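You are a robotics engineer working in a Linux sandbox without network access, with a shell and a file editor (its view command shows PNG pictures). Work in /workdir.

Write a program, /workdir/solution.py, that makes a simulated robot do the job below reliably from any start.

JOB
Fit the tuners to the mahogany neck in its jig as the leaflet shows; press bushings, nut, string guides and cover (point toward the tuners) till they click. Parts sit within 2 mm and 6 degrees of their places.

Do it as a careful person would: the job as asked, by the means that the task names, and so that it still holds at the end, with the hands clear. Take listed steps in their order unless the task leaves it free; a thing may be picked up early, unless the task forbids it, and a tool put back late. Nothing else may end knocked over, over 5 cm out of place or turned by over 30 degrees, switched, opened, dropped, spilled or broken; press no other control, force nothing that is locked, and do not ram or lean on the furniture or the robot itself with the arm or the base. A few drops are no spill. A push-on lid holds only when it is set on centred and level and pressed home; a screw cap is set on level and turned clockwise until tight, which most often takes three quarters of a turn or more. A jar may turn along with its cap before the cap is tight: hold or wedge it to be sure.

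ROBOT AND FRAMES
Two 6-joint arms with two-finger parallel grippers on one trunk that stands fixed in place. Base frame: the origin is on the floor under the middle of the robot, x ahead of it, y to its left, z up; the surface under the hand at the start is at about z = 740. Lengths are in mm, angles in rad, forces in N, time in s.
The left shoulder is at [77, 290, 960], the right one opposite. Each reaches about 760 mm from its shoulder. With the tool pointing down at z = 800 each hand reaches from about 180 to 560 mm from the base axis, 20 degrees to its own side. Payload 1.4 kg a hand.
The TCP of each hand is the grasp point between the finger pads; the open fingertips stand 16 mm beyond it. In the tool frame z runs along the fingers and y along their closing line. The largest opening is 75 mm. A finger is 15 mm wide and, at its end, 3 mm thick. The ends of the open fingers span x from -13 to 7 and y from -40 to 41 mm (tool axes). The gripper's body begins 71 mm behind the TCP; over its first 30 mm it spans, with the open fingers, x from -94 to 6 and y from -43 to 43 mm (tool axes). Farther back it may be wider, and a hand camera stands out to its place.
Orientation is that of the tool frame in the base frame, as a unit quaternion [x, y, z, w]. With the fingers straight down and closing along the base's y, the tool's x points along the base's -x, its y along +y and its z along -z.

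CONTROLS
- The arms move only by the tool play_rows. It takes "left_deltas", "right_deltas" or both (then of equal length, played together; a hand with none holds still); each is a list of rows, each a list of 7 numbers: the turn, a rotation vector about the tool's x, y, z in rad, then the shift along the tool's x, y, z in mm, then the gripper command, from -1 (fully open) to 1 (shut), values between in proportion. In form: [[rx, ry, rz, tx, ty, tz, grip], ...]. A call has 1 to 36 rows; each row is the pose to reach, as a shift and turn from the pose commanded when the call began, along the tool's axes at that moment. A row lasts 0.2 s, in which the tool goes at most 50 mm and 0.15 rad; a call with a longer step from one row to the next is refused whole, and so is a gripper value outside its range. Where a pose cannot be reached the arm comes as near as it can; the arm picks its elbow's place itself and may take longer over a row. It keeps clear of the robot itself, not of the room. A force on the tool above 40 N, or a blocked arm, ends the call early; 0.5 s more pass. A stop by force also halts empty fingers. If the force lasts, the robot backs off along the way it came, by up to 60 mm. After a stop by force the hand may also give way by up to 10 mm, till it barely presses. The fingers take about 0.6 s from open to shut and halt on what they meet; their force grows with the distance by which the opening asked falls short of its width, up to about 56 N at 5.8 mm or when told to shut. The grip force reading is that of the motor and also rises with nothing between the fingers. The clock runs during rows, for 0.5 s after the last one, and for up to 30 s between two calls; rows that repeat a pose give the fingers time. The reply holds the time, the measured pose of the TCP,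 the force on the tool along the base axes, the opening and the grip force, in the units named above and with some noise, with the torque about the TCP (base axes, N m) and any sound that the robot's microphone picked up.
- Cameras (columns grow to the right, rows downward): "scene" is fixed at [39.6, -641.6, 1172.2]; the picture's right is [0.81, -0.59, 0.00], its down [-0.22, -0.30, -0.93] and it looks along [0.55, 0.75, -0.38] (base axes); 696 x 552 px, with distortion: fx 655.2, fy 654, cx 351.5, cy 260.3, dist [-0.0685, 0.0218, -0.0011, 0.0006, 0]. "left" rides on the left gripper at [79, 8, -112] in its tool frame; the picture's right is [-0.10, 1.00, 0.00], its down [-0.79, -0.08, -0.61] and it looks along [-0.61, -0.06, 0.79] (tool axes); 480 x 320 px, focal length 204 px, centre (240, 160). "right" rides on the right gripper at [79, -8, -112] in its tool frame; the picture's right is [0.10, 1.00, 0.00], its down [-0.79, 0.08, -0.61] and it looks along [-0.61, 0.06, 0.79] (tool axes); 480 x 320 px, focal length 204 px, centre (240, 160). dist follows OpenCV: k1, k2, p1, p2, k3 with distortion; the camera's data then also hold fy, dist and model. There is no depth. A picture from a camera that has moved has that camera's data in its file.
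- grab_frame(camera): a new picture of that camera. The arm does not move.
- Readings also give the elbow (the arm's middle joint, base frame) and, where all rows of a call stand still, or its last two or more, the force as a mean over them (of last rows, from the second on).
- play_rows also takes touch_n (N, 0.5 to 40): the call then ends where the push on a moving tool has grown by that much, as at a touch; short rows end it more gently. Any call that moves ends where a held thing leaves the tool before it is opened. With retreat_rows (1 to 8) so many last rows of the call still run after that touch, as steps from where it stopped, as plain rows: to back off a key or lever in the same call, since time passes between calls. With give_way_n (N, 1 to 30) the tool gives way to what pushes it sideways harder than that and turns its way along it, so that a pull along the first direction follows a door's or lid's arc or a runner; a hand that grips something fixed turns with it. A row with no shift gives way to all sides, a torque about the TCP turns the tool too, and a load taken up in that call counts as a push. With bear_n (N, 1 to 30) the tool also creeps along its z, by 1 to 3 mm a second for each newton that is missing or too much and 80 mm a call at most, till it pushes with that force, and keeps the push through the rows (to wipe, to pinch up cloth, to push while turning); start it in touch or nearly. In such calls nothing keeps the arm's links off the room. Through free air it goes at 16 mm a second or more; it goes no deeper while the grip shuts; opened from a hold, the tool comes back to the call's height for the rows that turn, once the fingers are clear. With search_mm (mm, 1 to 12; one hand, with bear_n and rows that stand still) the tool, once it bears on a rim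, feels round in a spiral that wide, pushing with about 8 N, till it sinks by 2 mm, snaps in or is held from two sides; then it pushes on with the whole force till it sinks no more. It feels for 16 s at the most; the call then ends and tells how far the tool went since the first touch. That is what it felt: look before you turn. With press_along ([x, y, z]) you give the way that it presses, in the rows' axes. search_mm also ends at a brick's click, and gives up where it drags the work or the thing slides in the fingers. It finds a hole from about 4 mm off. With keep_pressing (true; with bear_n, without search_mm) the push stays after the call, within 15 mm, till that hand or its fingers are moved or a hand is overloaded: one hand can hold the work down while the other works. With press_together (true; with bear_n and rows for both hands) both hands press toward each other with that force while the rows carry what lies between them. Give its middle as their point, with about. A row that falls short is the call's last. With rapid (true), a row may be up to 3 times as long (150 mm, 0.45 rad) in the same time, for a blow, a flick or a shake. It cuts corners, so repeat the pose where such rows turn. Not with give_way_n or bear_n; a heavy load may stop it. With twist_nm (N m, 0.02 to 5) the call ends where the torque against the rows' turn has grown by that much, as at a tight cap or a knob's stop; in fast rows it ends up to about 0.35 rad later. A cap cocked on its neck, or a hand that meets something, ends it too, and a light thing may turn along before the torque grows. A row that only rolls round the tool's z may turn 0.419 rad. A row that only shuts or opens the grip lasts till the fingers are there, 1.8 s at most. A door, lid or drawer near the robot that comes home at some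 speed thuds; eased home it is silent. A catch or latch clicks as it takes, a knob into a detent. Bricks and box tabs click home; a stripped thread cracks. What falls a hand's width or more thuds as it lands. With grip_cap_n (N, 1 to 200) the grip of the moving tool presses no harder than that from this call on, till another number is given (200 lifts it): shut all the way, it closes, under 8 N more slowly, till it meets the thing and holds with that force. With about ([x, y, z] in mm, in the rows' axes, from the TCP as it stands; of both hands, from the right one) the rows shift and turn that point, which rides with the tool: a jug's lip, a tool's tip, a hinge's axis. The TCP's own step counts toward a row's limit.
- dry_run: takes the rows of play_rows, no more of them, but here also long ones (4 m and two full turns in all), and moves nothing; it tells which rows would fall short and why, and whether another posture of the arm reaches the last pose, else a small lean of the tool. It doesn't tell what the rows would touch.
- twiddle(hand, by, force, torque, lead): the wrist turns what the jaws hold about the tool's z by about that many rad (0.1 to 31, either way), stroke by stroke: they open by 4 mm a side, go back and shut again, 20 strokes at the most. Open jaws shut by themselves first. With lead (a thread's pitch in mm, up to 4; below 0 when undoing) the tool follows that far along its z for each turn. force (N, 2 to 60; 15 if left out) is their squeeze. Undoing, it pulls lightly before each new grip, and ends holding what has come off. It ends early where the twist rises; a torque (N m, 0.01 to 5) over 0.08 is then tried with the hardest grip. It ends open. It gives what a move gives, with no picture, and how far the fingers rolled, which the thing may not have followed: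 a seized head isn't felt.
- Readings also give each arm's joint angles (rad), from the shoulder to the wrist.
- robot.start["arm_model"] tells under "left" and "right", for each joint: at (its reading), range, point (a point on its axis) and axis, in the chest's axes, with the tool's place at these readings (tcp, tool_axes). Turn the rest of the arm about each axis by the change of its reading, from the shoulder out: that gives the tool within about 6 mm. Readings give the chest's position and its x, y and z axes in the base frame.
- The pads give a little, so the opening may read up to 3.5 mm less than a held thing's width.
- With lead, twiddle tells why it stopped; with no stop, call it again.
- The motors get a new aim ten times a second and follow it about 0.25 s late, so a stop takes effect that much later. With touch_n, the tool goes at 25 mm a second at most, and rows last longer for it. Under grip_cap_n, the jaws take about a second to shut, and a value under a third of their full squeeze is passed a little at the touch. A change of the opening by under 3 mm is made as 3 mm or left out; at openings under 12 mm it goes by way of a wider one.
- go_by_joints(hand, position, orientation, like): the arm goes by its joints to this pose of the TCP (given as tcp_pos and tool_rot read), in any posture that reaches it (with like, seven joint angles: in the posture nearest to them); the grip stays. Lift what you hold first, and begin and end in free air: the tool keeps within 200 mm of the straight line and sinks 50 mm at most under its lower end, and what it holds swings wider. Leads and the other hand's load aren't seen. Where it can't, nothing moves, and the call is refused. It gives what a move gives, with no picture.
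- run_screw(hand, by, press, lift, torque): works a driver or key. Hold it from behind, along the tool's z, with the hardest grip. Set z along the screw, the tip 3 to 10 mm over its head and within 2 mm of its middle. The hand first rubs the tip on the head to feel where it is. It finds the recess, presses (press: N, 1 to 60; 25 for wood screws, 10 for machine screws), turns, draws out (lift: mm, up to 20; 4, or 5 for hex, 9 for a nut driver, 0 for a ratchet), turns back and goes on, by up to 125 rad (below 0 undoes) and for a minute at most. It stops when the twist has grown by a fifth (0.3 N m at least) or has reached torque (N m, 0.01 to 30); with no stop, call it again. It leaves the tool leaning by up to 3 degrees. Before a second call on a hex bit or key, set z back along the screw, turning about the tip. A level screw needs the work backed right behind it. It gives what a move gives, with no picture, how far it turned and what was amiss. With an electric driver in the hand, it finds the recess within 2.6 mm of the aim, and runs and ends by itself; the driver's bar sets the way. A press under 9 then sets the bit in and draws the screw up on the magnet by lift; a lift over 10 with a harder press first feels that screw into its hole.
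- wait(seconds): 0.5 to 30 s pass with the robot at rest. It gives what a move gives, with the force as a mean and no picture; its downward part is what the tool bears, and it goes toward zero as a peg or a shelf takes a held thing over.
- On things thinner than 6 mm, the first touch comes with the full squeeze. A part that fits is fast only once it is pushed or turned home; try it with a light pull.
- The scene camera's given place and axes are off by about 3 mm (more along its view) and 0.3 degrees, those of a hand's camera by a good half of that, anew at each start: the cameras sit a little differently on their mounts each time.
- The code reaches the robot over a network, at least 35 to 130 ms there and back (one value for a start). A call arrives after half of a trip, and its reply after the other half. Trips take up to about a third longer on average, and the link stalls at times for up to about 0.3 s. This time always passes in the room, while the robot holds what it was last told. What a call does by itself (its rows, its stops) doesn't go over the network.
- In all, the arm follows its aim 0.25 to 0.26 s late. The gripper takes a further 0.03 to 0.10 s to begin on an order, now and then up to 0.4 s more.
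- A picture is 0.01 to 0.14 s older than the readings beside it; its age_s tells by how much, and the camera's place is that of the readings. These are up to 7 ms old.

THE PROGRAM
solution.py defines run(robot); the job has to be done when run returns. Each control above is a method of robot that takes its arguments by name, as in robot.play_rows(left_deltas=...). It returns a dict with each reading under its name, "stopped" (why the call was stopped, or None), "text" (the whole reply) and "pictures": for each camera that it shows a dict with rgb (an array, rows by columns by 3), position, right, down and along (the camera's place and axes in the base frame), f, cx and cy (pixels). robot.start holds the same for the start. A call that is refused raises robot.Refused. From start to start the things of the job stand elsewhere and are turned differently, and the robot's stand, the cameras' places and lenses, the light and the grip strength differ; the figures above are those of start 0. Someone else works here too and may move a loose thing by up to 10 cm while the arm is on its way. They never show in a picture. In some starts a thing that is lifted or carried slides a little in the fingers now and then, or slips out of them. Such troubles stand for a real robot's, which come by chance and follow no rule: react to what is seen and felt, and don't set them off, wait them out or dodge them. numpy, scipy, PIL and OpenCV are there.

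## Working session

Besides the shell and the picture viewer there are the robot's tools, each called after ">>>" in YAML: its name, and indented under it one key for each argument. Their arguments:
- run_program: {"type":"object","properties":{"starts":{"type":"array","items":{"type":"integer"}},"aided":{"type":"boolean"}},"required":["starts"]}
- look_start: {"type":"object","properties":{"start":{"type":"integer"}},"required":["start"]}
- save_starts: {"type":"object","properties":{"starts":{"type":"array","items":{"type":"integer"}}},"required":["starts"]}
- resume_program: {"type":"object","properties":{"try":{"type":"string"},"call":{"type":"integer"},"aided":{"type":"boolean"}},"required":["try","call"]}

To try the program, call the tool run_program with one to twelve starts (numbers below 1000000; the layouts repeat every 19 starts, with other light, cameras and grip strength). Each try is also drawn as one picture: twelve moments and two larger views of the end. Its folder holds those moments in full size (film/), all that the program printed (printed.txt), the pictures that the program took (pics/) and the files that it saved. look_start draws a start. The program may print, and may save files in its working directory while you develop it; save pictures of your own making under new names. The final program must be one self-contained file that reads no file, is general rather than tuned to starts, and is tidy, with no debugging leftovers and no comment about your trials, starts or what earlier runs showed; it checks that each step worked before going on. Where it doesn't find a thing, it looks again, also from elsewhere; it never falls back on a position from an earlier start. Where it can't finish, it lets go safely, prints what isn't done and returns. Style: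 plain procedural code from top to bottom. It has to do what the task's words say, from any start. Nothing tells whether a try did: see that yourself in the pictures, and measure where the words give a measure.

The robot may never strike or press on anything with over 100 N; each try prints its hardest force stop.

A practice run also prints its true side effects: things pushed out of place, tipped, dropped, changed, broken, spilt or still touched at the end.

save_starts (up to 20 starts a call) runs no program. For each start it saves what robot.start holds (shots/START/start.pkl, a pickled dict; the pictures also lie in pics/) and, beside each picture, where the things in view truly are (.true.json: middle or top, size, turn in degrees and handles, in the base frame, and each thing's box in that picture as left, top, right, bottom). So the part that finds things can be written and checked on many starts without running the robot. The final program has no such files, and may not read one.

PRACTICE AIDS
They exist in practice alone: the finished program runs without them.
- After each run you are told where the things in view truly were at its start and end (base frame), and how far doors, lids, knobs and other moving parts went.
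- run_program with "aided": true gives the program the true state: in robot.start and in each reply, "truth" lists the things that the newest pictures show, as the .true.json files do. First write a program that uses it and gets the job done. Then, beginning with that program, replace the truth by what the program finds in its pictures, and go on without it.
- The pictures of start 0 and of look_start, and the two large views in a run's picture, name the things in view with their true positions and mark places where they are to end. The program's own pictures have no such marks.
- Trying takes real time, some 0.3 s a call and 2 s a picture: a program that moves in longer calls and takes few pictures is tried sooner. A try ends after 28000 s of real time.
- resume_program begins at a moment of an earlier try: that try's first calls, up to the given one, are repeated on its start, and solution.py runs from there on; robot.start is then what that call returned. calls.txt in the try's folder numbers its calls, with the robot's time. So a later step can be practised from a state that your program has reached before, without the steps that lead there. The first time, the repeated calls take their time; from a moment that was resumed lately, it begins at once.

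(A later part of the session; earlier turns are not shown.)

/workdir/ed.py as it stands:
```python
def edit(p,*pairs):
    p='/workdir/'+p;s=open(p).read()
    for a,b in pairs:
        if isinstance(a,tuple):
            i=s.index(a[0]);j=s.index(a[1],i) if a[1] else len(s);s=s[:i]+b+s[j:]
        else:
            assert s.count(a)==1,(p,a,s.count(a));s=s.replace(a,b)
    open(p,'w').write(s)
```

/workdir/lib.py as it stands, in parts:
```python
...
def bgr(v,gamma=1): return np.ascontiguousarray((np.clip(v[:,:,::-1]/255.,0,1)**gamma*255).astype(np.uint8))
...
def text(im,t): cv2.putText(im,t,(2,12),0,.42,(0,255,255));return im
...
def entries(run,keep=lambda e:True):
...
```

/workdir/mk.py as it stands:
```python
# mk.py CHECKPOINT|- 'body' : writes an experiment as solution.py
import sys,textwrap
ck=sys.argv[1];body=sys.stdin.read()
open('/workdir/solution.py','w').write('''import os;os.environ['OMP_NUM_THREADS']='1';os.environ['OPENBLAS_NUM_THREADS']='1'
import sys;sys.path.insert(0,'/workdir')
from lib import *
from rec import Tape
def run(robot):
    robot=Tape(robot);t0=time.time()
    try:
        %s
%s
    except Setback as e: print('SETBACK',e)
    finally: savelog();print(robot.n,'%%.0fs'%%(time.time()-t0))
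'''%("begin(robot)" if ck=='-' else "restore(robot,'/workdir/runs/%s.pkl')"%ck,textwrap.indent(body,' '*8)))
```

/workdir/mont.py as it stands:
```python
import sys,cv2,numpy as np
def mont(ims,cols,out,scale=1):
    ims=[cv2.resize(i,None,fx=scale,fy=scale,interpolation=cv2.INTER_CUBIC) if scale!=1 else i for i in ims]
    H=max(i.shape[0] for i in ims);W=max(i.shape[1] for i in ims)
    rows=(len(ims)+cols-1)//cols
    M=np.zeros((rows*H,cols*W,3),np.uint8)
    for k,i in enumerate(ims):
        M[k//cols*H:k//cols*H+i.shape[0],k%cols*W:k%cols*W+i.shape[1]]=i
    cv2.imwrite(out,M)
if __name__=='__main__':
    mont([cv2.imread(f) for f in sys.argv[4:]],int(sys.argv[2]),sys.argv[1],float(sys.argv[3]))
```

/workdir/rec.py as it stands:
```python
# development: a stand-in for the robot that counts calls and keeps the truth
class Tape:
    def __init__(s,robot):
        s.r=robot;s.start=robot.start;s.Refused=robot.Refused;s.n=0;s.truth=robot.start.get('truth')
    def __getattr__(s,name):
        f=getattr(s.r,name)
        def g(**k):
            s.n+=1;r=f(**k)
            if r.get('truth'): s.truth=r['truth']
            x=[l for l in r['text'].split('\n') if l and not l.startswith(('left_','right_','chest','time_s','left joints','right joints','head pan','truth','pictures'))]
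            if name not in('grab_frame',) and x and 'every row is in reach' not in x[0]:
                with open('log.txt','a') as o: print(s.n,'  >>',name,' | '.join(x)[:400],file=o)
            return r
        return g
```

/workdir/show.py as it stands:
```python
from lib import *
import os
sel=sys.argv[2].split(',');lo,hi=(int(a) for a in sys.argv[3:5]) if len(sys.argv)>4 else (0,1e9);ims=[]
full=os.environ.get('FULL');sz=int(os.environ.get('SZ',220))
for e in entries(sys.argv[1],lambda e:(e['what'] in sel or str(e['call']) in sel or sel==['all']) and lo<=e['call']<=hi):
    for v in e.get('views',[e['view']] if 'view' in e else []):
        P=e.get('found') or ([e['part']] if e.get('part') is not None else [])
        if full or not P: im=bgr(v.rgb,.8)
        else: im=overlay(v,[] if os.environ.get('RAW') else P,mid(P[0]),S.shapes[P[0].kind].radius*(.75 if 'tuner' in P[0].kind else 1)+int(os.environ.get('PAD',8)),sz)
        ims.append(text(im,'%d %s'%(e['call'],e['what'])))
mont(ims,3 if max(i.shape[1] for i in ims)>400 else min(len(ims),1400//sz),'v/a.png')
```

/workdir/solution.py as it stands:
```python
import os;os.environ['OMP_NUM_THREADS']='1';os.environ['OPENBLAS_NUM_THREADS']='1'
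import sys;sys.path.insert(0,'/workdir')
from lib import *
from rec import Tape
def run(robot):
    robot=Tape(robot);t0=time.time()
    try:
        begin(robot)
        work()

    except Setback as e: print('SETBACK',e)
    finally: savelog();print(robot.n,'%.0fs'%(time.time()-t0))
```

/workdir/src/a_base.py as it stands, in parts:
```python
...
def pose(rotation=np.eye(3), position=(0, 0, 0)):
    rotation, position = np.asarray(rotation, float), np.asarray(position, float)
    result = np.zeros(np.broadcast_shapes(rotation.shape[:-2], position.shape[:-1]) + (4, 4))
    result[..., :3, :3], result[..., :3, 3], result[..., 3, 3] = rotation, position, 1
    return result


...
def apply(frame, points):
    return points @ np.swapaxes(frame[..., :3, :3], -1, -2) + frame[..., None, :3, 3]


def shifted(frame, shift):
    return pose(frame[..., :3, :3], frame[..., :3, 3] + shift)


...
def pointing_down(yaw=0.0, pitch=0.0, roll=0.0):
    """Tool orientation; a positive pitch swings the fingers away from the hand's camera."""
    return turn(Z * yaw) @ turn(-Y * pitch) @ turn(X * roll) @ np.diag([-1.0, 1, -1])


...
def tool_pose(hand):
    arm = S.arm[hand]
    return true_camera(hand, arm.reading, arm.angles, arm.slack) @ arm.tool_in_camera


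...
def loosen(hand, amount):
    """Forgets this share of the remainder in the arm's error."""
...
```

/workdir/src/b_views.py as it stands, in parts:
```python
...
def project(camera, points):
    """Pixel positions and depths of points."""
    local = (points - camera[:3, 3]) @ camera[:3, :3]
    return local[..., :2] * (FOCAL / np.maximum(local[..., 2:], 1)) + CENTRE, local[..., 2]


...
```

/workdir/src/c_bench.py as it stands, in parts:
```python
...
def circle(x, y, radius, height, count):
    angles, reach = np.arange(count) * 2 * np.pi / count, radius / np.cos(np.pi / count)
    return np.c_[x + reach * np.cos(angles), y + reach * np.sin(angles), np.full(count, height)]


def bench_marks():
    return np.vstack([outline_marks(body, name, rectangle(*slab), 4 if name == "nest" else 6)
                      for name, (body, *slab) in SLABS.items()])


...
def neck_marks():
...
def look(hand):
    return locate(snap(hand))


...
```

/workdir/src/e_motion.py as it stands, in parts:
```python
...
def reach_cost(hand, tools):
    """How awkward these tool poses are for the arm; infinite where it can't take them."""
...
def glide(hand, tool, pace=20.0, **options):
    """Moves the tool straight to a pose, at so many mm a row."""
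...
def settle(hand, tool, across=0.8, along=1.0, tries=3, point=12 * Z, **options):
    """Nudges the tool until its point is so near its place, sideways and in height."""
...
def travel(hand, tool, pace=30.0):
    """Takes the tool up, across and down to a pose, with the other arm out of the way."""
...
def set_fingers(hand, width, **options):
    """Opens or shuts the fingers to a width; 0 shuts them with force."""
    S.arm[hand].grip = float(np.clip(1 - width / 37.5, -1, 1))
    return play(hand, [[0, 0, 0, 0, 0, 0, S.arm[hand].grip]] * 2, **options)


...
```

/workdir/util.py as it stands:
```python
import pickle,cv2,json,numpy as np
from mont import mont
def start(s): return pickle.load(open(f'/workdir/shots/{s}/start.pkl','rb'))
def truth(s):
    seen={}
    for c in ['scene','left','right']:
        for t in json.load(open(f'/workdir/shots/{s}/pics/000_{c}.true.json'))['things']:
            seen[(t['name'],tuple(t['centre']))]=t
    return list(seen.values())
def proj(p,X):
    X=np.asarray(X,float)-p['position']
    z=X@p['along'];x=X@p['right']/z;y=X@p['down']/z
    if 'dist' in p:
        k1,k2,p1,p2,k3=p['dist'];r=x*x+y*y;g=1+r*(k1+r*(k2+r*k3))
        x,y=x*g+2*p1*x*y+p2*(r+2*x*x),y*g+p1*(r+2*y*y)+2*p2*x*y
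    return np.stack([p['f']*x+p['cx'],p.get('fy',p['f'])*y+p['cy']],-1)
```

```bash
cd /workdir && python - <<'E'
from ed import edit
edit('rec.py',("'truth','pictures'))]","'truth','pictures'))]\n            x=[l for l in x if not (l.startswith('stops so far'))]"))
E
grep -v 'nudge\|settle\|carried\|neckgrip\|shut\|press \|stops so far: [0-9]*$' runs/045_start0/log.txt | awk '$1>=1146 && $1<=2620' | grep 'touch\|measure\|heard\|pressplan\|checkpoint\|setback' | sed 's/view=m[0-9/]* //; s/part=<bushing//; s/c0.00 e0.00>//' | cut -c1-130 | paste -sd' ' | sed 's/ \([0-9]* pressplan\)/\n\1/g; s/ \([0-9]* measure\)/\n\1/g' | cut -c1-240 | head -64; sed -n '/^def tuner_shape/,/^def part_shapes/p' src/d_parts.py; PAD=12 python show.py 045_start0 touch,measure 1100 1345
```

```text
1146   >> play_rows stops so far: 1 | stopped in row 1 (right hand): the arm was blocked (hand on something outside); the commande
1148 pressplan hand=left cost=6.75 yaw=290 pitch=25 1173 touch  [ 20.7 -39.2 780.8] t4  miss=[ 0.3 -2.7 -0.6] 1179   >> play_rows stops so far: 2 | stopped in row 6 (left hand): the arm was blocked (hand on something outside); the commanded
1181 pressplan hand=right cost=7.56 yaw=290 pitch=10 1193 touch  [ 20.7 -39.2 780.8] t4  miss=[-0.7  0.  -2.1] 1201   >> play_rows stops so far: 3 | stopped in row 5 (right hand): the arm was blocked (hand on something outside); the command
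1203 pressplan hand=left cost=8.23 yaw=290 pitch=25 1222 touch  [ 20.7 -39.2 780.8] t4  miss=[-0.4 -0.7 -2.3] 1229   >> play_rows stops so far: 4 | stopped in row 4 (left hand): the arm was blocked (hand on something outside); the commanded
1231 pressplan hand=right cost=9.06 yaw=290 pitch=10 1246 touch  [ 20.7 -39.2 780.8] t4  miss=[ 0.6  1.5 -1.4] 1254   >> play_rows stops so far: 5 | stopped in row 5 (right hand): the arm was blocked (hand on something outside); the command
1256 pressplan hand=left cost=9.73 yaw=290 pitch=25 1271 touch  [ 20.7 -39.2 780.8] t4  miss=[-0.4 -0.5 -2.4] 1278   >> play_rows stops so far: 6 | stopped in row 5 (left hand): the arm was blocked (hand on something outside); the commanded
1280 pressplan hand=right cost=10.53 yaw=280 pitch=10 1298 touch  [ 20.7 -39.2 780.8] t4  miss=[-0.6  0.3 -3. ]
1309 pressplan hand=left cost=11.22 yaw=290 pitch=25 1333 touch  [ 20.7 -39.2 780.8] t4  miss=[-0.8  0.1 -2.4] 1339   >> play_rows stops so far: 7 | stopped in row 6 (left hand): the arm was blocked (hand on something outside); the commande
1386 measure views=m167/69,m63/11  [ 19.1 -39.7 781.2] t7 c0.64 e0.34> off=[ 0.1  7.3 -3.1 -1.7 -0.7  2.9]
1386 pressplan hand=right cost=2.37 yaw=60 pitch=20 1397 touch  [ 19.1 -39.7 781.2] t7  miss=[ 0.8 -0.3 -1.6] 1404   >> play_rows stops so far: 8 | stopped in row 5 (right hand): the arm was blocked (hand on something outside); the commande
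1406 pressplan hand=right cost=3.75 yaw=80 pitch=25 1424 touch  [ 19.1 -39.7 781.2] t7  miss=[-1.  -1.1 -2.1] 1431   >> play_rows stops so far: 9 | stopped in row 5 (right hand): the arm was blocked (hand on something outside); the commande
1433 pressplan hand=right cost=4.97 yaw=60 pitch=20 1455 touch  [ 19.1 -39.7 781.2] t7  miss=[-1.  -0.5 -3.3]
1466 pressplan hand=right cost=6.05 yaw=90 pitch=25 1476 touch  [ 19.1 -39.7 781.2] t7  miss=[ 0.2  0.7 -0.9] 1483   >> play_rows stops so far: 10 | stopped in row 5 (right hand): the arm was blocked (hand on something outside); the command
1485 pressplan hand=right cost=7.25 yaw=60 pitch=20 1507 touch  [ 19.1 -39.7 781.2] t7  miss=[-1.  -0.6 -1.6] 1514   >> play_rows stops so far: 11 | stopped in row 4 (right hand): the arm was blocked (hand on something outside); the command
1516 pressplan hand=right cost=8.33 yaw=90 pitch=25 1535 touch  [ 19.1 -39.7 781.2] t7  miss=[-1.1 -1.3 -2.6] 1542   >> play_rows stops so far: 12 | stopped in row 5 (right hand): the arm was blocked (hand on something outside); the command
1544 pressplan hand=right cost=9.53 yaw=60 pitch=20 1563 touch  [ 19.1 -39.7 781.2] t7  miss=[-0.5  0.7 -1.2] 1570   >> play_rows stops so far: 13 | stopped in row 5 (right hand): the arm was blocked (hand on something outside); the command
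1572 pressplan hand=right cost=10.60 yaw=90 pitch=25 1586 touch  [ 19.1 -39.7 781.2] t7  miss=[-0.4 -0.8 -1.9] 1593   >> play_rows stops so far: 14 | stopped in row 5 (right hand): the arm was blocked (hand on something outside); the comman
1654 measure views=m165/67,m55/7  [ 19.5 -38.6 781.4] t5 c0.59 e0.35> off=[ 3.9  3.3  1.  -1.1  0.8  3. ]
1654 pressplan hand=right cost=2.05 yaw=40 pitch=25 1665 touch  [ 19.5 -38.6 781.4] t5  miss=[-0.4  0.2 -2.1] 1672   >> play_rows stops so far: 15 | stopped in row 5 (right hand): the arm was blocked (hand on something outside); the command
1674 pressplan hand=right cost=3.10 yaw=80 pitch=25 1684 touch  [ 19.5 -38.6 781.4] t5  miss=[ 0.8  0.1 -1.9] 1691   >> play_rows stops so far: 16 | stopped in row 5 (right hand): the arm was blocked (hand on something outside); the command
1693 pressplan hand=right cost=4.07 yaw=40 pitch=25 1710 touch  [ 19.5 -38.6 781.4] t5  miss=[-0.1 -1.  -2.6] 1717   >> play_rows stops so far: 17 | stopped in row 5 (right hand): the arm was blocked (hand on something outside); the command
1719 pressplan hand=right cost=5.12 yaw=80 pitch=25 1736 touch  [ 19.5 -38.6 781.4] t5  miss=[-0.2  0.2 -1.4] 1743   >> play_rows stops so far: 18 | stopped in row 5 (right hand): the arm was blocked (hand on something outside); the command
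1745 pressplan hand=right cost=6.08 yaw=40 pitch=20 1763 touch  [ 19.5 -38.6 781.4] t5  miss=[-0.5  0.2 -3.6] 1771   >> play_rows stops so far: 19 | stopped in row 5 (right hand): the arm was blocked (hand on something outside); the command
1773 pressplan hand=right cost=7.11 yaw=80 pitch=25 1792 touch  [ 19.5 -38.6 781.4] t5  miss=[-0.  -0.4 -2.1] 1799   >> play_rows stops so far: 20 | stopped in row 5 (right hand): the arm was blocked (hand on something outside); the command
1801 pressplan hand=right cost=7.87 yaw=30 pitch=30 1823 touch  [ 19.5 -38.6 781.4] t5  miss=[-0.8  1.3 -3.3] 1828   >> play_rows stops so far: 21 | stopped in row 7 (right hand): the arm was blocked (hand on something outside); the command
1830 pressplan hand=right cost=8.92 yaw=80 pitch=25 1843 touch  [ 19.5 -38.6 781.4] t5  miss=[ 1.   0.6 -1.5] 1850   >> play_rows stops so far: 22 | stopped in row 5 (right hand): the arm was blocked (hand on something outside); the command
1894 measure views=m164/65,m61/10  [ 19.2 -39.  781.1] t7 c0.62 e0.35> off=[ 1.   7.2  0.4 -1.3  0.5  2.7]
1894 pressplan hand=right cost=2.25 yaw=50 pitch=20 1916 touch  [ 19.2 -39.  781.1] t7  miss=[ 1.3  0.  -1.4] 1924   >> play_rows stops so far: 23 | stopped in row 5 (right hand): the arm was blocked (hand on something outside); the command
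1926 pressplan hand=right cost=3.53 yaw=80 pitch=25 1942 touch  [ 19.2 -39.  781.1] t7  miss=[-0.5 -0.6 -2.4] 1949   >> play_rows stops so far: 24 | stopped in row 5 (right hand): the arm was blocked (hand on something outside); the command
1951 pressplan hand=right cost=4.18 yaw=30 pitch=15 1973 touch  [ 19.2 -39.  781.1] t7  miss=[-1.4  0.8 -1.2] 1980   >> play_rows stops so far: 25 | stopped in row 5 (right hand): the arm was blocked (hand on something outside); the command
1982 pressplan hand=right cost=5.28 yaw=80 pitch=25 2000 touch  [ 19.2 -39.  781.1] t7  miss=[ 1.3  0.3 -2.5] 2008   >> play_rows stops so far: 26 | stopped in row 5 (right hand): the arm was blocked (hand on something outside); the command
2010 pressplan hand=right cost=5.93 yaw=30 pitch=15 2020 touch  [ 19.2 -39.  781.1] t7  miss=[-0.9 -0.6 -1.2] 2027   >> play_rows heard: snap | stops so far: 27 | stopped in row 5 (right hand): the arm was blocked (hand on something outside
2039 measure views=m96/70,m207/59  [ 21.3 -39.7 778.5] t3 c0.62 e0.34> off=[-3.  -1.7 -0.1  0.7 -0.3  0.1] 2039 checkpoint name=a bushing
2087 measure views=m326/105,m123/6  [-20.9 -38.8 780.8] t3 c0.55 e0.35> off=[ 2.5 -2.4  0.2  0.2  0.6  2.3]
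2087 pressplan hand=right cost=1.78 yaw=40 pitch=20 2099 touch  [-20.9 -38.8 780.8] t3  miss=[-0.  -0.6 -2.4] 2107   >> play_rows stops so far: 28 | stopped in row 4 (right hand): the arm was blocked (hand on something outside); the command
2109 pressplan hand=right cost=2.60 yaw=70 pitch=20 2125 touch  [-20.9 -38.8 780.8] t3  miss=[-1.3 -1.2 -2.5] 2133   >> play_rows stops so far: 29 | stopped in row 5 (right hand): the arm was blocked (hand on something outside); the command
2135 pressplan hand=right cost=2.89 yaw=280 pitch=10 2145 touch  [-20.9 -38.8 780.8] t3  miss=[-0.  -0.1 -1.4] 2153   >> play_rows stops so far: 30 | stopped in row 4 (right hand): the arm was blocked (hand on something outside); the comman
2155 pressplan hand=right cost=3.13 yaw=20 pitch=15 2165 touch  [-20.9 -38.8 780.8] t3  miss=[-0.1  0.5 -1.7] 2173   >> play_rows stops so far: 31 | stopped in row 4 (right hand): the arm was blocked (hand on something outside); the command
2175 pressplan hand=right cost=4.34 yaw=70 pitch=20 2189 touch  [-20.9 -38.8 780.8] t3  miss=[-1.1  0.1 -3.2]
2200 pressplan hand=right cost=4.39 yaw=280 pitch=10 2211 touch  [-20.9 -38.8 780.8] t3  miss=[-0.6 -0.  -1. ] 2219   >> play_rows stops so far: 32 | stopped in row 4 (right hand): the arm was blocked (hand on something outside); the comman
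2221 pressplan hand=left cost=4.39 yaw=280 pitch=25 2235 touch  [-20.9 -38.8 780.8] t3  miss=[ 0.5 -2.2 -0.3] 2241   >> play_rows stops so far: 33 | stopped in row 6 (left hand): the arm was blocked (hand on something outside); the commande
2243 pressplan hand=right cost=5.38 yaw=20 pitch=15 2256 touch  [-20.9 -38.8 780.8] t3  miss=[-0.1  0.1 -1.6] 2264   >> play_rows stops so far: 34 | stopped in row 4 (right hand): the arm was blocked (hand on something outside); the command
2321 measure views=m318/112,m116/3  [-20.8 -38.6 781.2] t6 c0.59 e0.34> off=[ 3.2 -4.5 -0.1  0.5  0.5  2.7]
2321 pressplan hand=right cost=1.77 yaw=30 pitch=20 2336 touch  [-20.8 -38.6 781.2] t6  miss=[-0.8 -0.2 -2.2] 2344   >> play_rows stops so far: 35 | stopped in row 5 (right hand): the arm was blocked (hand on something outside); the command
2346 pressplan hand=right cost=2.89 yaw=50 pitch=20 2355 touch  [-20.8 -38.6 781.2] t6  miss=[-0.7 -0.3 -2.1] 2363   >> play_rows stops so far: 36 | stopped in row 5 (right hand): the arm was blocked (hand on something outside); the command
2365 pressplan hand=right cost=3.18 yaw=0 pitch=25 2374 touch  [-20.8 -38.6 781.2] t6  miss=[ 0.1  0.1 -2.2] 2382   >> play_rows stops so far: 37 | stopped in row 4 (right hand): the arm was blocked (hand on something outside); the command
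2384 pressplan hand=left cost=4.06 yaw=280 pitch=25 2409 touch  [-20.8 -38.6 781.2] t6  miss=[-0.9  0.5 -5.6] 2417   >> play_rows stops so far: 38 | stopped in row 5 (left hand): the arm was blocked (hand on something outside); the commande
2419 pressplan hand=left cost=3.76 yaw=0 pitch=25 2441 touch  [-20.8 -38.6 781.2] t6  miss=[-0.3 -0.8 -1.7] 2447   >> play_rows stops so far: 39 | stopped in row 6 (left hand): the arm was blocked (hand on something outside); the commande
2449 pressplan hand=right cost=4.92 yaw=60 pitch=25 2460 touch  [-20.8 -38.6 781.2] t6  miss=[ 0.6  0.  -1.9] 2468   >> play_rows stops so far: 40 | stopped in row 5 (right hand): the arm was blocked (hand on something outside); the command
2470 pressplan hand=right cost=4.83 yaw=0 pitch=25 2479 touch  [-20.8 -38.6 781.2] t6  miss=[-0.   0.  -2.2] 2487   >> play_rows stops so far: 41 | stopped in row 5 (right hand): the arm was blocked (hand on something outside); the command
2489 pressplan hand=left cost=5.59 yaw=280 pitch=25 2503 touch  [-20.8 -38.6 781.2] t6  miss=[ 0.5 -1.1 -0.9] 2510   >> play_rows stops so far: 42 | stopped in row 5 (left hand): the arm was blocked (hand on something outside); the commande
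2548 measure views=m332/110,m126/7  [-20.9 -39.2 780.8] t4 c0.57 e0.35> off=[ 0.  -3.6  0.   0.2 -0.3  2.4]
2548 pressplan hand=right cost=1.78 yaw=30 pitch=20 2560 touch  [-20.9 -39.2 780.8] t4  miss=[-0.6 -0.4 -2.3] 2568   >> play_rows stops so far: 43 | stopped in row 5 (right hand): the arm was blocked (hand on something outside); the command
2570 pressplan hand=right cost=2.35 yaw=70 pitch=15 2583 touch  [-20.9 -39.2 780.8] t4  miss=[ 0.2  0.9 -0.8] 2591   >> play_rows heard: snap | stops so far: 44 | stopped in row 4 (right hand): the arm was blocked (hand on something outside
2604 measure views=m308/107,m124/6  [-21.  -38.9 779.5] t4 c0.61 e0.35> off=[ 2.5 -3.2  0.5  0.1  0.   1. ] 2604 checkpoint name=a bushing
def tuner_shape(offset):
    """Origin under the post, x toward the button, whose shaft lies this far to the side."""
    shaft = pose(turn(Y * np.pi / 2), (0, offset, 5.4))
    solids = [solid(STEEL, rounded(9.8, 11.8, 3.5), [(1, 0), (1, 10.1)]), turned_solid(STEEL, [(4.1, 10.1), (4.1, 13.4)]),
              turned_solid(STEEL, [(2.9, 13.4), (2.9, 36.4)]), turned_solid(STEEL, [(1.55, 9.8), (1.55, 26.5)], shaft),
              solid(IVORY, rounded(6.95, 8.95, 4.6), [(1, 3.7), (1, 7.3)], pose(position=(33.25, offset, 0)))]
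    side = np.sign(offset)
    leaning = tipped((18, 36), range(0, 360, 45)) + tipped((56, 80, 105), range(0, 360, 60))
    return shape(solids, (33.5, offset, 5), 2.0, weight=(2, 0, 8), spins=1, colour=IVORY, scatter=5, rests=[(Z, 28)],
                 attitudes=attitudes([Z, X, side * Y], leaning, range(0, 360, 8)))


def part_shapes():
```

View /workdir/v/a.png

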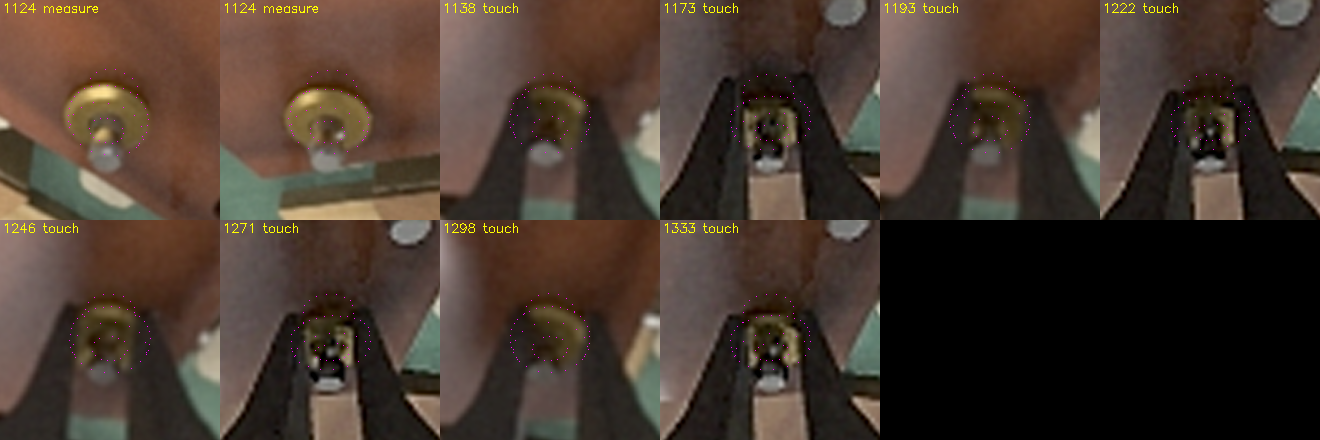

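```bash
cd /workdir; grep -l 'snap' runs/0[23]*/log.txt; for r in 033 034 035 036; do echo == $r; grep -v 'nudge\|settle' runs/${r}_*/log.txt | grep 'ptest\|press\|heard\|touch' | sed 's/view=m[0-9/]* //; s/part=<[^>]*>//' | cut -c1-170 | head -14; done
```

```text
runs/031_start0/log.txt
runs/032_start0/log.txt
== 033
== 034
== 035
== 036grep: runs/034_*/log.txt: No such file or directory
grep: runs/036_*/log.txt: No such file or directory
```

```bash
cd /workdir && for r in 029 030 031 032; do echo == $r; grep -v 'nudge\|settle' runs/${r}_*/log.txt | grep 'ptest\|press\|heard\|touch\|measure\|seen' | sed 's/view=m[0-9/]* //; s/part=<[^>]*>//' | cut -c1-200 | head -22; done; awk '$1>=2020 && $1<=2028 || $1>=2583 && $1<=2592' runs/045_start0/log.txt | grep 'press '; ls runs/031_start0
```

```text
== 029
451 press force=4 read=[-0.2 -0.3  5.2] moved=[-0.1 -0.   0.1 -0.5 -0.4 -1.2]
452 press force=8 read=[ 0.  -0.2  9.6] moved=[-0.4  0.3  0.1 -2.1 -1.6 -2.5]
453 press force=12 read=[-0.9 -1.1 13.3] moved=[-0.4  0.4  0.2 -2.5 -1.6 -3.4]
454 press force=16 read=[ 0.4  0.3 16.7] moved=[-0.6  0.6  0.1 -2.9 -2.3 -4.1]
455 press force=20 read=[ 0.6  0.7 20.1] moved=[-0.8  0.6  0.1 -3.2 -2.5 -5. ]
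456 press force=25 read=[-0.4 -0.5 24.4] moved=[-1.   1.2  0.1 -5.7 -4.3 -7.6]
457 press force=30 read=[ 1.1  0.7 30.1] moved=[ -1.5   1.9   0.2  -8.2  -4.8 -12.8]
== 030
== 031
464   >> play_rows heard: snap
470   >> play_rows stops so far: 1 | stopped in row 4 (right hand): the arm was blocked (hand on something outside); the commanded pose is now the measured one
== 032
448 pressplan hand=left cost=-0.22 yaw=330 pitch=20
462 touch view=m149/42% 
463 press force=5 read=[ 0.1 -0.9  9.5] moved=[ 0.1 -0.4 -0.  -0.5  0.7 -1. ]
464 press force=10 read=[-1.7  1.5 12.7] moved=[ 0.3 -0.2 -0.1 -1.   1.1 -2.4]
465 press force=15 read=[-2.   2.  18.1] moved=[ 0.7 -0.2 -0.1 -2.   2.  -3.9]
466 press force=20 read=[-2.2  0.7 23.9] moved=[ 1.2  0.1  0.  -2.4  3.4 -4.9]
467 press force=24 read=[-1.6  2.8 25.8] moved=[ 1.8  0.7 -0.  -5.6  5.4 -9.4]
468 press force=28 read=[-1.8  0.4 28.4] moved=[  2.    0.9  -0.   -6.8   6.9 -12.1]
472 pressed view=m149/42%  off=[ 2.2 -1.9  0.   0.7  0.7 -0.2] clicks=0
554 pressplan hand=left cost=0.31 yaw=320 pitch=15
564 touch view=m132/41% 
565 press force=5 read=[-2.9  1.9  6.5] moved=[ 0.1  0.1 -0.1  0.1  0.2 -1.1]
566 press force=10 read=[-1.7 -0.3 11.6] moved=[ 0.6  0.4 -0.  -0.5  1.1 -2.7]
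567 press force=15 read=[ 0.5  0.  17.8] moved=[ 0.8  0.4 -0.1 -0.8  1.2 -3.6]
568   >> play_rows heard: snap
568 press force=20 read=[ 0.7 -0.6 21.6] moved=[ 1.1  0.4 -0.1 -1.1  1.7 -5.1]
572 pressed view=m157/43%  off=[ 2.1  0.4  0.6  0.7  1.1 -0.4] clicks=1
2021 press force=5 read=[1.3 0.7 8.8] moved=[-0.  -0.1 -0.1 -0.2 -0.4 -1.3]
2022 press force=10 read=[-0.7  1.  12.6] moved=[-0.1  0.1 -0.1 -1.  -0.7 -2.6]
2023 press force=15 read=[-3.1 -0.4 14.8] moved=[-0.3  0.3  0.  -1.4 -0.7 -3.9]
2024 press force=20 read=[ 0.2  1.1 22.3] moved=[-0.3  0.4  0.  -2.3 -1.6 -5.7]
2025 press force=24 read=[-1.2  1.  24. ] moved=[-0.6  0.8  0.  -4.  -2.5 -7.2]
2026 press force=28 read=[-0.3  0.3 28.3] moved=[ -0.9   1.3  -0.   -6.   -3.4 -12.1]
2027 press force=31 read=[0.8 0.6 6.1] moved=[ 0.   0.  -0.1 -0.4  0.4 -2.1]
2584 press force=5 read=[0.5 0.8 7.6] moved=[-0.2  0.   0.  -0.2 -0.4 -1.4]
2585 press force=10 read=[-1.3 -0.1 12.1] moved=[-0.4 -0.1  0.1 -0.7 -0.8 -2.5]
2586 press force=15 read=[ 1.1 -0.2 15.2] moved=[-0.4 -0.1  0.  -1.  -1.5 -3.6]
2587 press force=20 read=[ 0.4  0.9 20.1] moved=[-0.8  0.1  0.  -1.5 -2.1 -4.6]
2588 press force=24 read=[-0.6 -0.8 23.4] moved=[-1.   0.3  0.1 -3.  -3.5 -6.5]
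2589 press force=28 read=[ 0.5  0.6 28.1] moved=[ -1.4   0.9   0.1  -4.5  -4.8 -10. ]
2590 press force=31 read=[ 1.2  1.5 29.5] moved=[ -1.6   1.   -0.   -5.4  -5.7 -12.3]
2591 press force=34 read=[-0.4  0.1  6.2] moved=[-0.5 -0.3 -0.   0.2 -1.  -2.1]
calls.txt
film
film.png
log.txt
notes.pkl
pics
printed.txt
solution.py
```

```bash
cd /workdir; python mk.py 045_start0/ck_83 <<'E'
for hand,op in (("right",9),("right",0),("left",9)):
  for pitch in (-20,-10,0,10,20,30,40):
    yaw=(-60 if hand=="left" else 60)*DEG
    R=pointing_down(yaw,pitch*DEG);edge=np.array([-4.8 if pitch>0 else 5.8 if pitch<0 else 0,0,16]);spot=np.array([0,100 if hand=="left" else -70,754.])
    if hand=="right": spot=np.array([-43.,0,754.]) if 0 else np.array([0,85,754.])
    if hand=="right": R=pointing_down(10*DEG,pitch*DEG)
    tool=pose(R,spot-R@edge)
    if reach_cost(hand,tool[None])[0]>50: print(hand,pitch,'out');continue
    try:
        S.arm[hand].grip=1-25/37.5;travel(hand,shifted(tool,14*Z));set_fingers(hand,op);look(hand)
        settle(hand,shifted(tool,6*Z),1,1,2,edge);v0=look(hand);z0=(tool_pose(hand)@np.r_[edge,1])[2]-754
        settle(hand,shifted(tool,-1*Z),0,0,1,edge);settle(hand,shifted(tool,-2*Z),0,0,1,edge);z1=(tool_pose(hand)@np.r_[edge,1])[2]-754
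        st,sp=S.state.copy(),S.spread.copy();loosen(hand,1);p=slice(ARM_STATE[hand].stop-3,ARM_STATE[hand].stop);S.spread[p,p]+=np.eye(3)*4
        v=look(hand);T=tool_pose(hand);S.state,S.spread=st,sp
        with open('res.txt','a') as o: print(hand,op,pitch,'true pitch %.1f roll %.1f'%(np.degrees(np.arcsin(T[2,0])),np.degrees(np.arcsin(T[2,1]))),'hover %.1f read %.1f seen %.1f'%(z0,z1,(T@np.r_[edge,1])[2]-754),v.matches,S.arm[hand].force,S.arm[hand].width,file=o)
        glide(hand,shifted(tool,25*Z),8);set_fingers(hand,25)
    except Setback as e: print(e)
E
```

```text
(no output)
```

>>> resume_program:
  try: "runs/045_start0"
  call: 83
  aided: true

```text
start 0: the program ran to its end; ended at 243 s after 146 calls; force stops 0; side effects: none; picture: runs/046_start0/film.png
truly, at the start (base frame, mm): mahogany neck middle [605.0, 210.0, 777.0], turned -89.0 degrees; bass side tuner middle [390.0, -178.0, 767.0], turned -9.0 degrees; bass side tuner middle [501.0, -172.0, 767.0], turned 24.0 degrees; bass side tuner middle [565.0, -140.0, 767.0], turned -104.0 degrees; treble side tuner middle [362.0, -264.0, 767.0], turned -27.0 degrees; treble side tuner middle [474.0, -252.0, 767.0], turned -153.0 degrees; treble side tuner middle [578.0, -270.0, 767.0], turned 39.0 degrees; tuner bushing middle [352.0, 190.0, 753.0], turned 86.0 degrees; tuner bushing middle [398.0, 351.0, 744.0], turned 168.0 degrees; tuner bushing middle [396.0, -75.0, 744.0], turned -90.0 degrees; tuner bushing middle [382.0, 43.0, 753.0], turned 158.0 degrees; tuner bushing middle [392.0, 246.0, 746.0], turned 94.0 degrees; tuner bushing middle [375.0, -12.0, 753.0], turned -56.0 degrees; bone nut middle [395.0, 410.0, 742.0], turned 178.0 degrees; truss rod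 cover middle [332.0, 259.0, 751.0], turned 0.0 degrees; string guide middle [317.0, 328.0, 744.0], turned 25.0 degrees
truly, at the end (base frame, mm): mahogany neck middle [605.0, 210.0, 777.0], turned -89.0 degrees; bass side tuner middle [390.0, -178.0, 767.0], turned -9.0 degrees; bass side tuner middle [501.0, -172.0, 767.0], turned 24.0 degrees; treble side tuner middle [362.0, -264.0, 767.0], turned -27.0 degrees; treble side tuner middle [474.0, -252.0, 767.0], turned -153.0 degrees; treble side tuner middle [578.0, -270.0, 767.0], turned 39.0 degrees; tuner bushing middle [352.0, 190.0, 753.0], turned 86.0 degrees; tuner bushing middle [398.0, 351.0, 744.0], turned 168.0 degrees; tuner bushing middle [396.0, -75.0, 744.0], turned -90.0 degrees; tuner bushing middle [382.0, 43.0, 753.0], turned 158.0 degrees; tuner bushing middle [392.0, 246.0, 746.0], turned 94.0 degrees; tuner bushing middle [375.0, -12.0, 753.0], turned -56.0 degrees; bone nut middle [395.0, 410.0, 742.0], turned 178.0 degrees; truss rod cover middle [332.0, 259.0, 751.0], turned 0.0 degrees; string guide middle [317.0, 328.0, 744.0], turned 25.0 degrees; string guide middle [409.0, 133.0, 744.0], turned 160.0 degrees
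right -20 out
right -10 out
right 0 out
right 10 out
right -20 out
right -10 out
right 0 out
right 10 out
left -20 out
left -10 out
229 59s
```

```bash
cd /workdir && cat runs/046*/res.txt
```

```text
right 9 20 true pitch -19.5 roll -0.0 hover 5.4 read 3.9 seen 4.6 200 [1.  1.1 5.3] 10.1
right 9 30 true pitch -30.0 roll 0.2 hover 6.4 read 5.7 seen 5.9 158 [-4.5 -2.9  4. ] 10.1
right 9 40 true pitch -41.7 roll 0.5 hover 7.7 read 6.9 seen 7.8 99 [-3.3 -1.2  7.1] 10.1
right 0 20 true pitch -19.6 roll -0.1 hover 4.5 read 3.6 seen 4.5 194 [1.9 2.5 6.3] 0.0
right 0 30 true pitch -30.4 roll -0.2 hover 6.9 read 5.0 seen 6.1 166 [-4.2 -3.6  4.6] 0.0
right 0 40 true pitch -42.0 roll 0.2 hover 7.8 read 6.8 seen 7.7 96 [-6.2 -4.3  7.6] 0.0
left 9 0 true pitch -0.1 roll -0.1 hover 1.6 read 0.2 seen 0.7 176 [-2.   0.7  3.4] 10.1
left 9 10 true pitch -9.7 roll -0.3 hover 6.7 read 2.4 seen 2.8 194 [-2.4  0.8  3.7] 9.9
left 9 20 true pitch -20.4 roll 0.5 hover 5.7 read 4.0 seen 4.7 196 [-1.5  1.5  6.1] 10.1
left 9 30 true pitch -30.8 roll -0.0 hover 6.4 read 5.8 seen 6.4 172 [-4.3  2.   8.9] 9.9
left 9 40 true pitch -41.9 roll -0.1 hover 7.9 read 6.9 seen 8.0 155 [-2.4  2.   9.2] 9.9
```

```bash
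cd /workdir; cat > t5.py <<'E'
from lib import *
ims=[]
for e in entries('045_start0',lambda e:e['what'] in('neck','seated') and e['call'] in(428,624,1069)):
    if e['what']=='seated':
        if abs(e['part'].frame[0,3]-22)<.1: print([(t['name'][:6],t['centre']) for t in e['truth'] if 'jig' in t['name'] or 'side' in t['name']])
        continue
    print(e['call'],[(t['name'][:6],t['centre'],t.get('size')) for t in e['truth'] if 'jig' in t['name'] or 'neck' in t['name']],[t['centre'] for t in e['truth'] if 'side' in t['name']])
    N=e['body']['neck'];J=e['body']['jig']
    for v in e['views'][:2]:
        c=(N@[0,0,14,1])[:3];uv,d=project(v.camera,c);r=75*204/d;out=660;k=out/(2*r);A=np.array([[k,0,out/2-.5-k*uv[0]],[0,k,out/2-.5-k*uv[1]]])
        im=cv2.warpAffine(bgr(v.rgb,.7),A,(out,out),flags=cv2.INTER_CUBIC)
        def dr(P,col):
            for u,w in project(v.camera,P)[0]*k+A[:,2]: cv2.circle(im,(int(u),int(w)),1,col,-1)
        for x,y in POSTS:
            dr(apply(N,circle(x,y,4.8,14,16)),(0,255,255));dr(apply(J,circle(x,y,2.9,795.7,10)),(255,0,255))
        dr(apply(J,bench_marks()[:,:3][bench_marks()[:,16]==3]),(0,255,0))
        dr(apply(N,neck_marks()[:,:3]),(255,255,0))
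        ims.append(text(im,str(e['call'])+v.hand))
mont(ims,2,'v/a.png')
E
python t5.py
```

```text
[('bass s', [528.0, 21.0, 777.0]), ('bass s', [528.0, -20.0, 777.0]), ('bass s', [528.0, -59.0, 777.0]), ('treble', [456.0, -19.0, 777.0]), ('treble', [456.0, -60.0, 777.0]), ('treble', [456.0, 21.0, 777.0])]
624 [('mahoga', [494.0, 221.0, 783.0], [618.0, 78.0, 27.0])] [[528.0, 20.0, 777.0], [528.0, -20.0, 777.0], [528.0, -59.0, 777.0], [457.0, -19.0, 777.0], [457.0, -60.0, 777.0], [457.0, 20.0, 777.0]]
1069 [('mahoga', [493.0, 221.0, 783.0], [618.0, 78.0, 27.0])] [[528.0, 20.0, 777.0], [528.0, -20.0, 777.0], [528.0, -60.0, 777.0], [456.0, -20.0, 777.0], [456.0, -60.0, 777.0], [456.0, 20.0, 777.0]]
```

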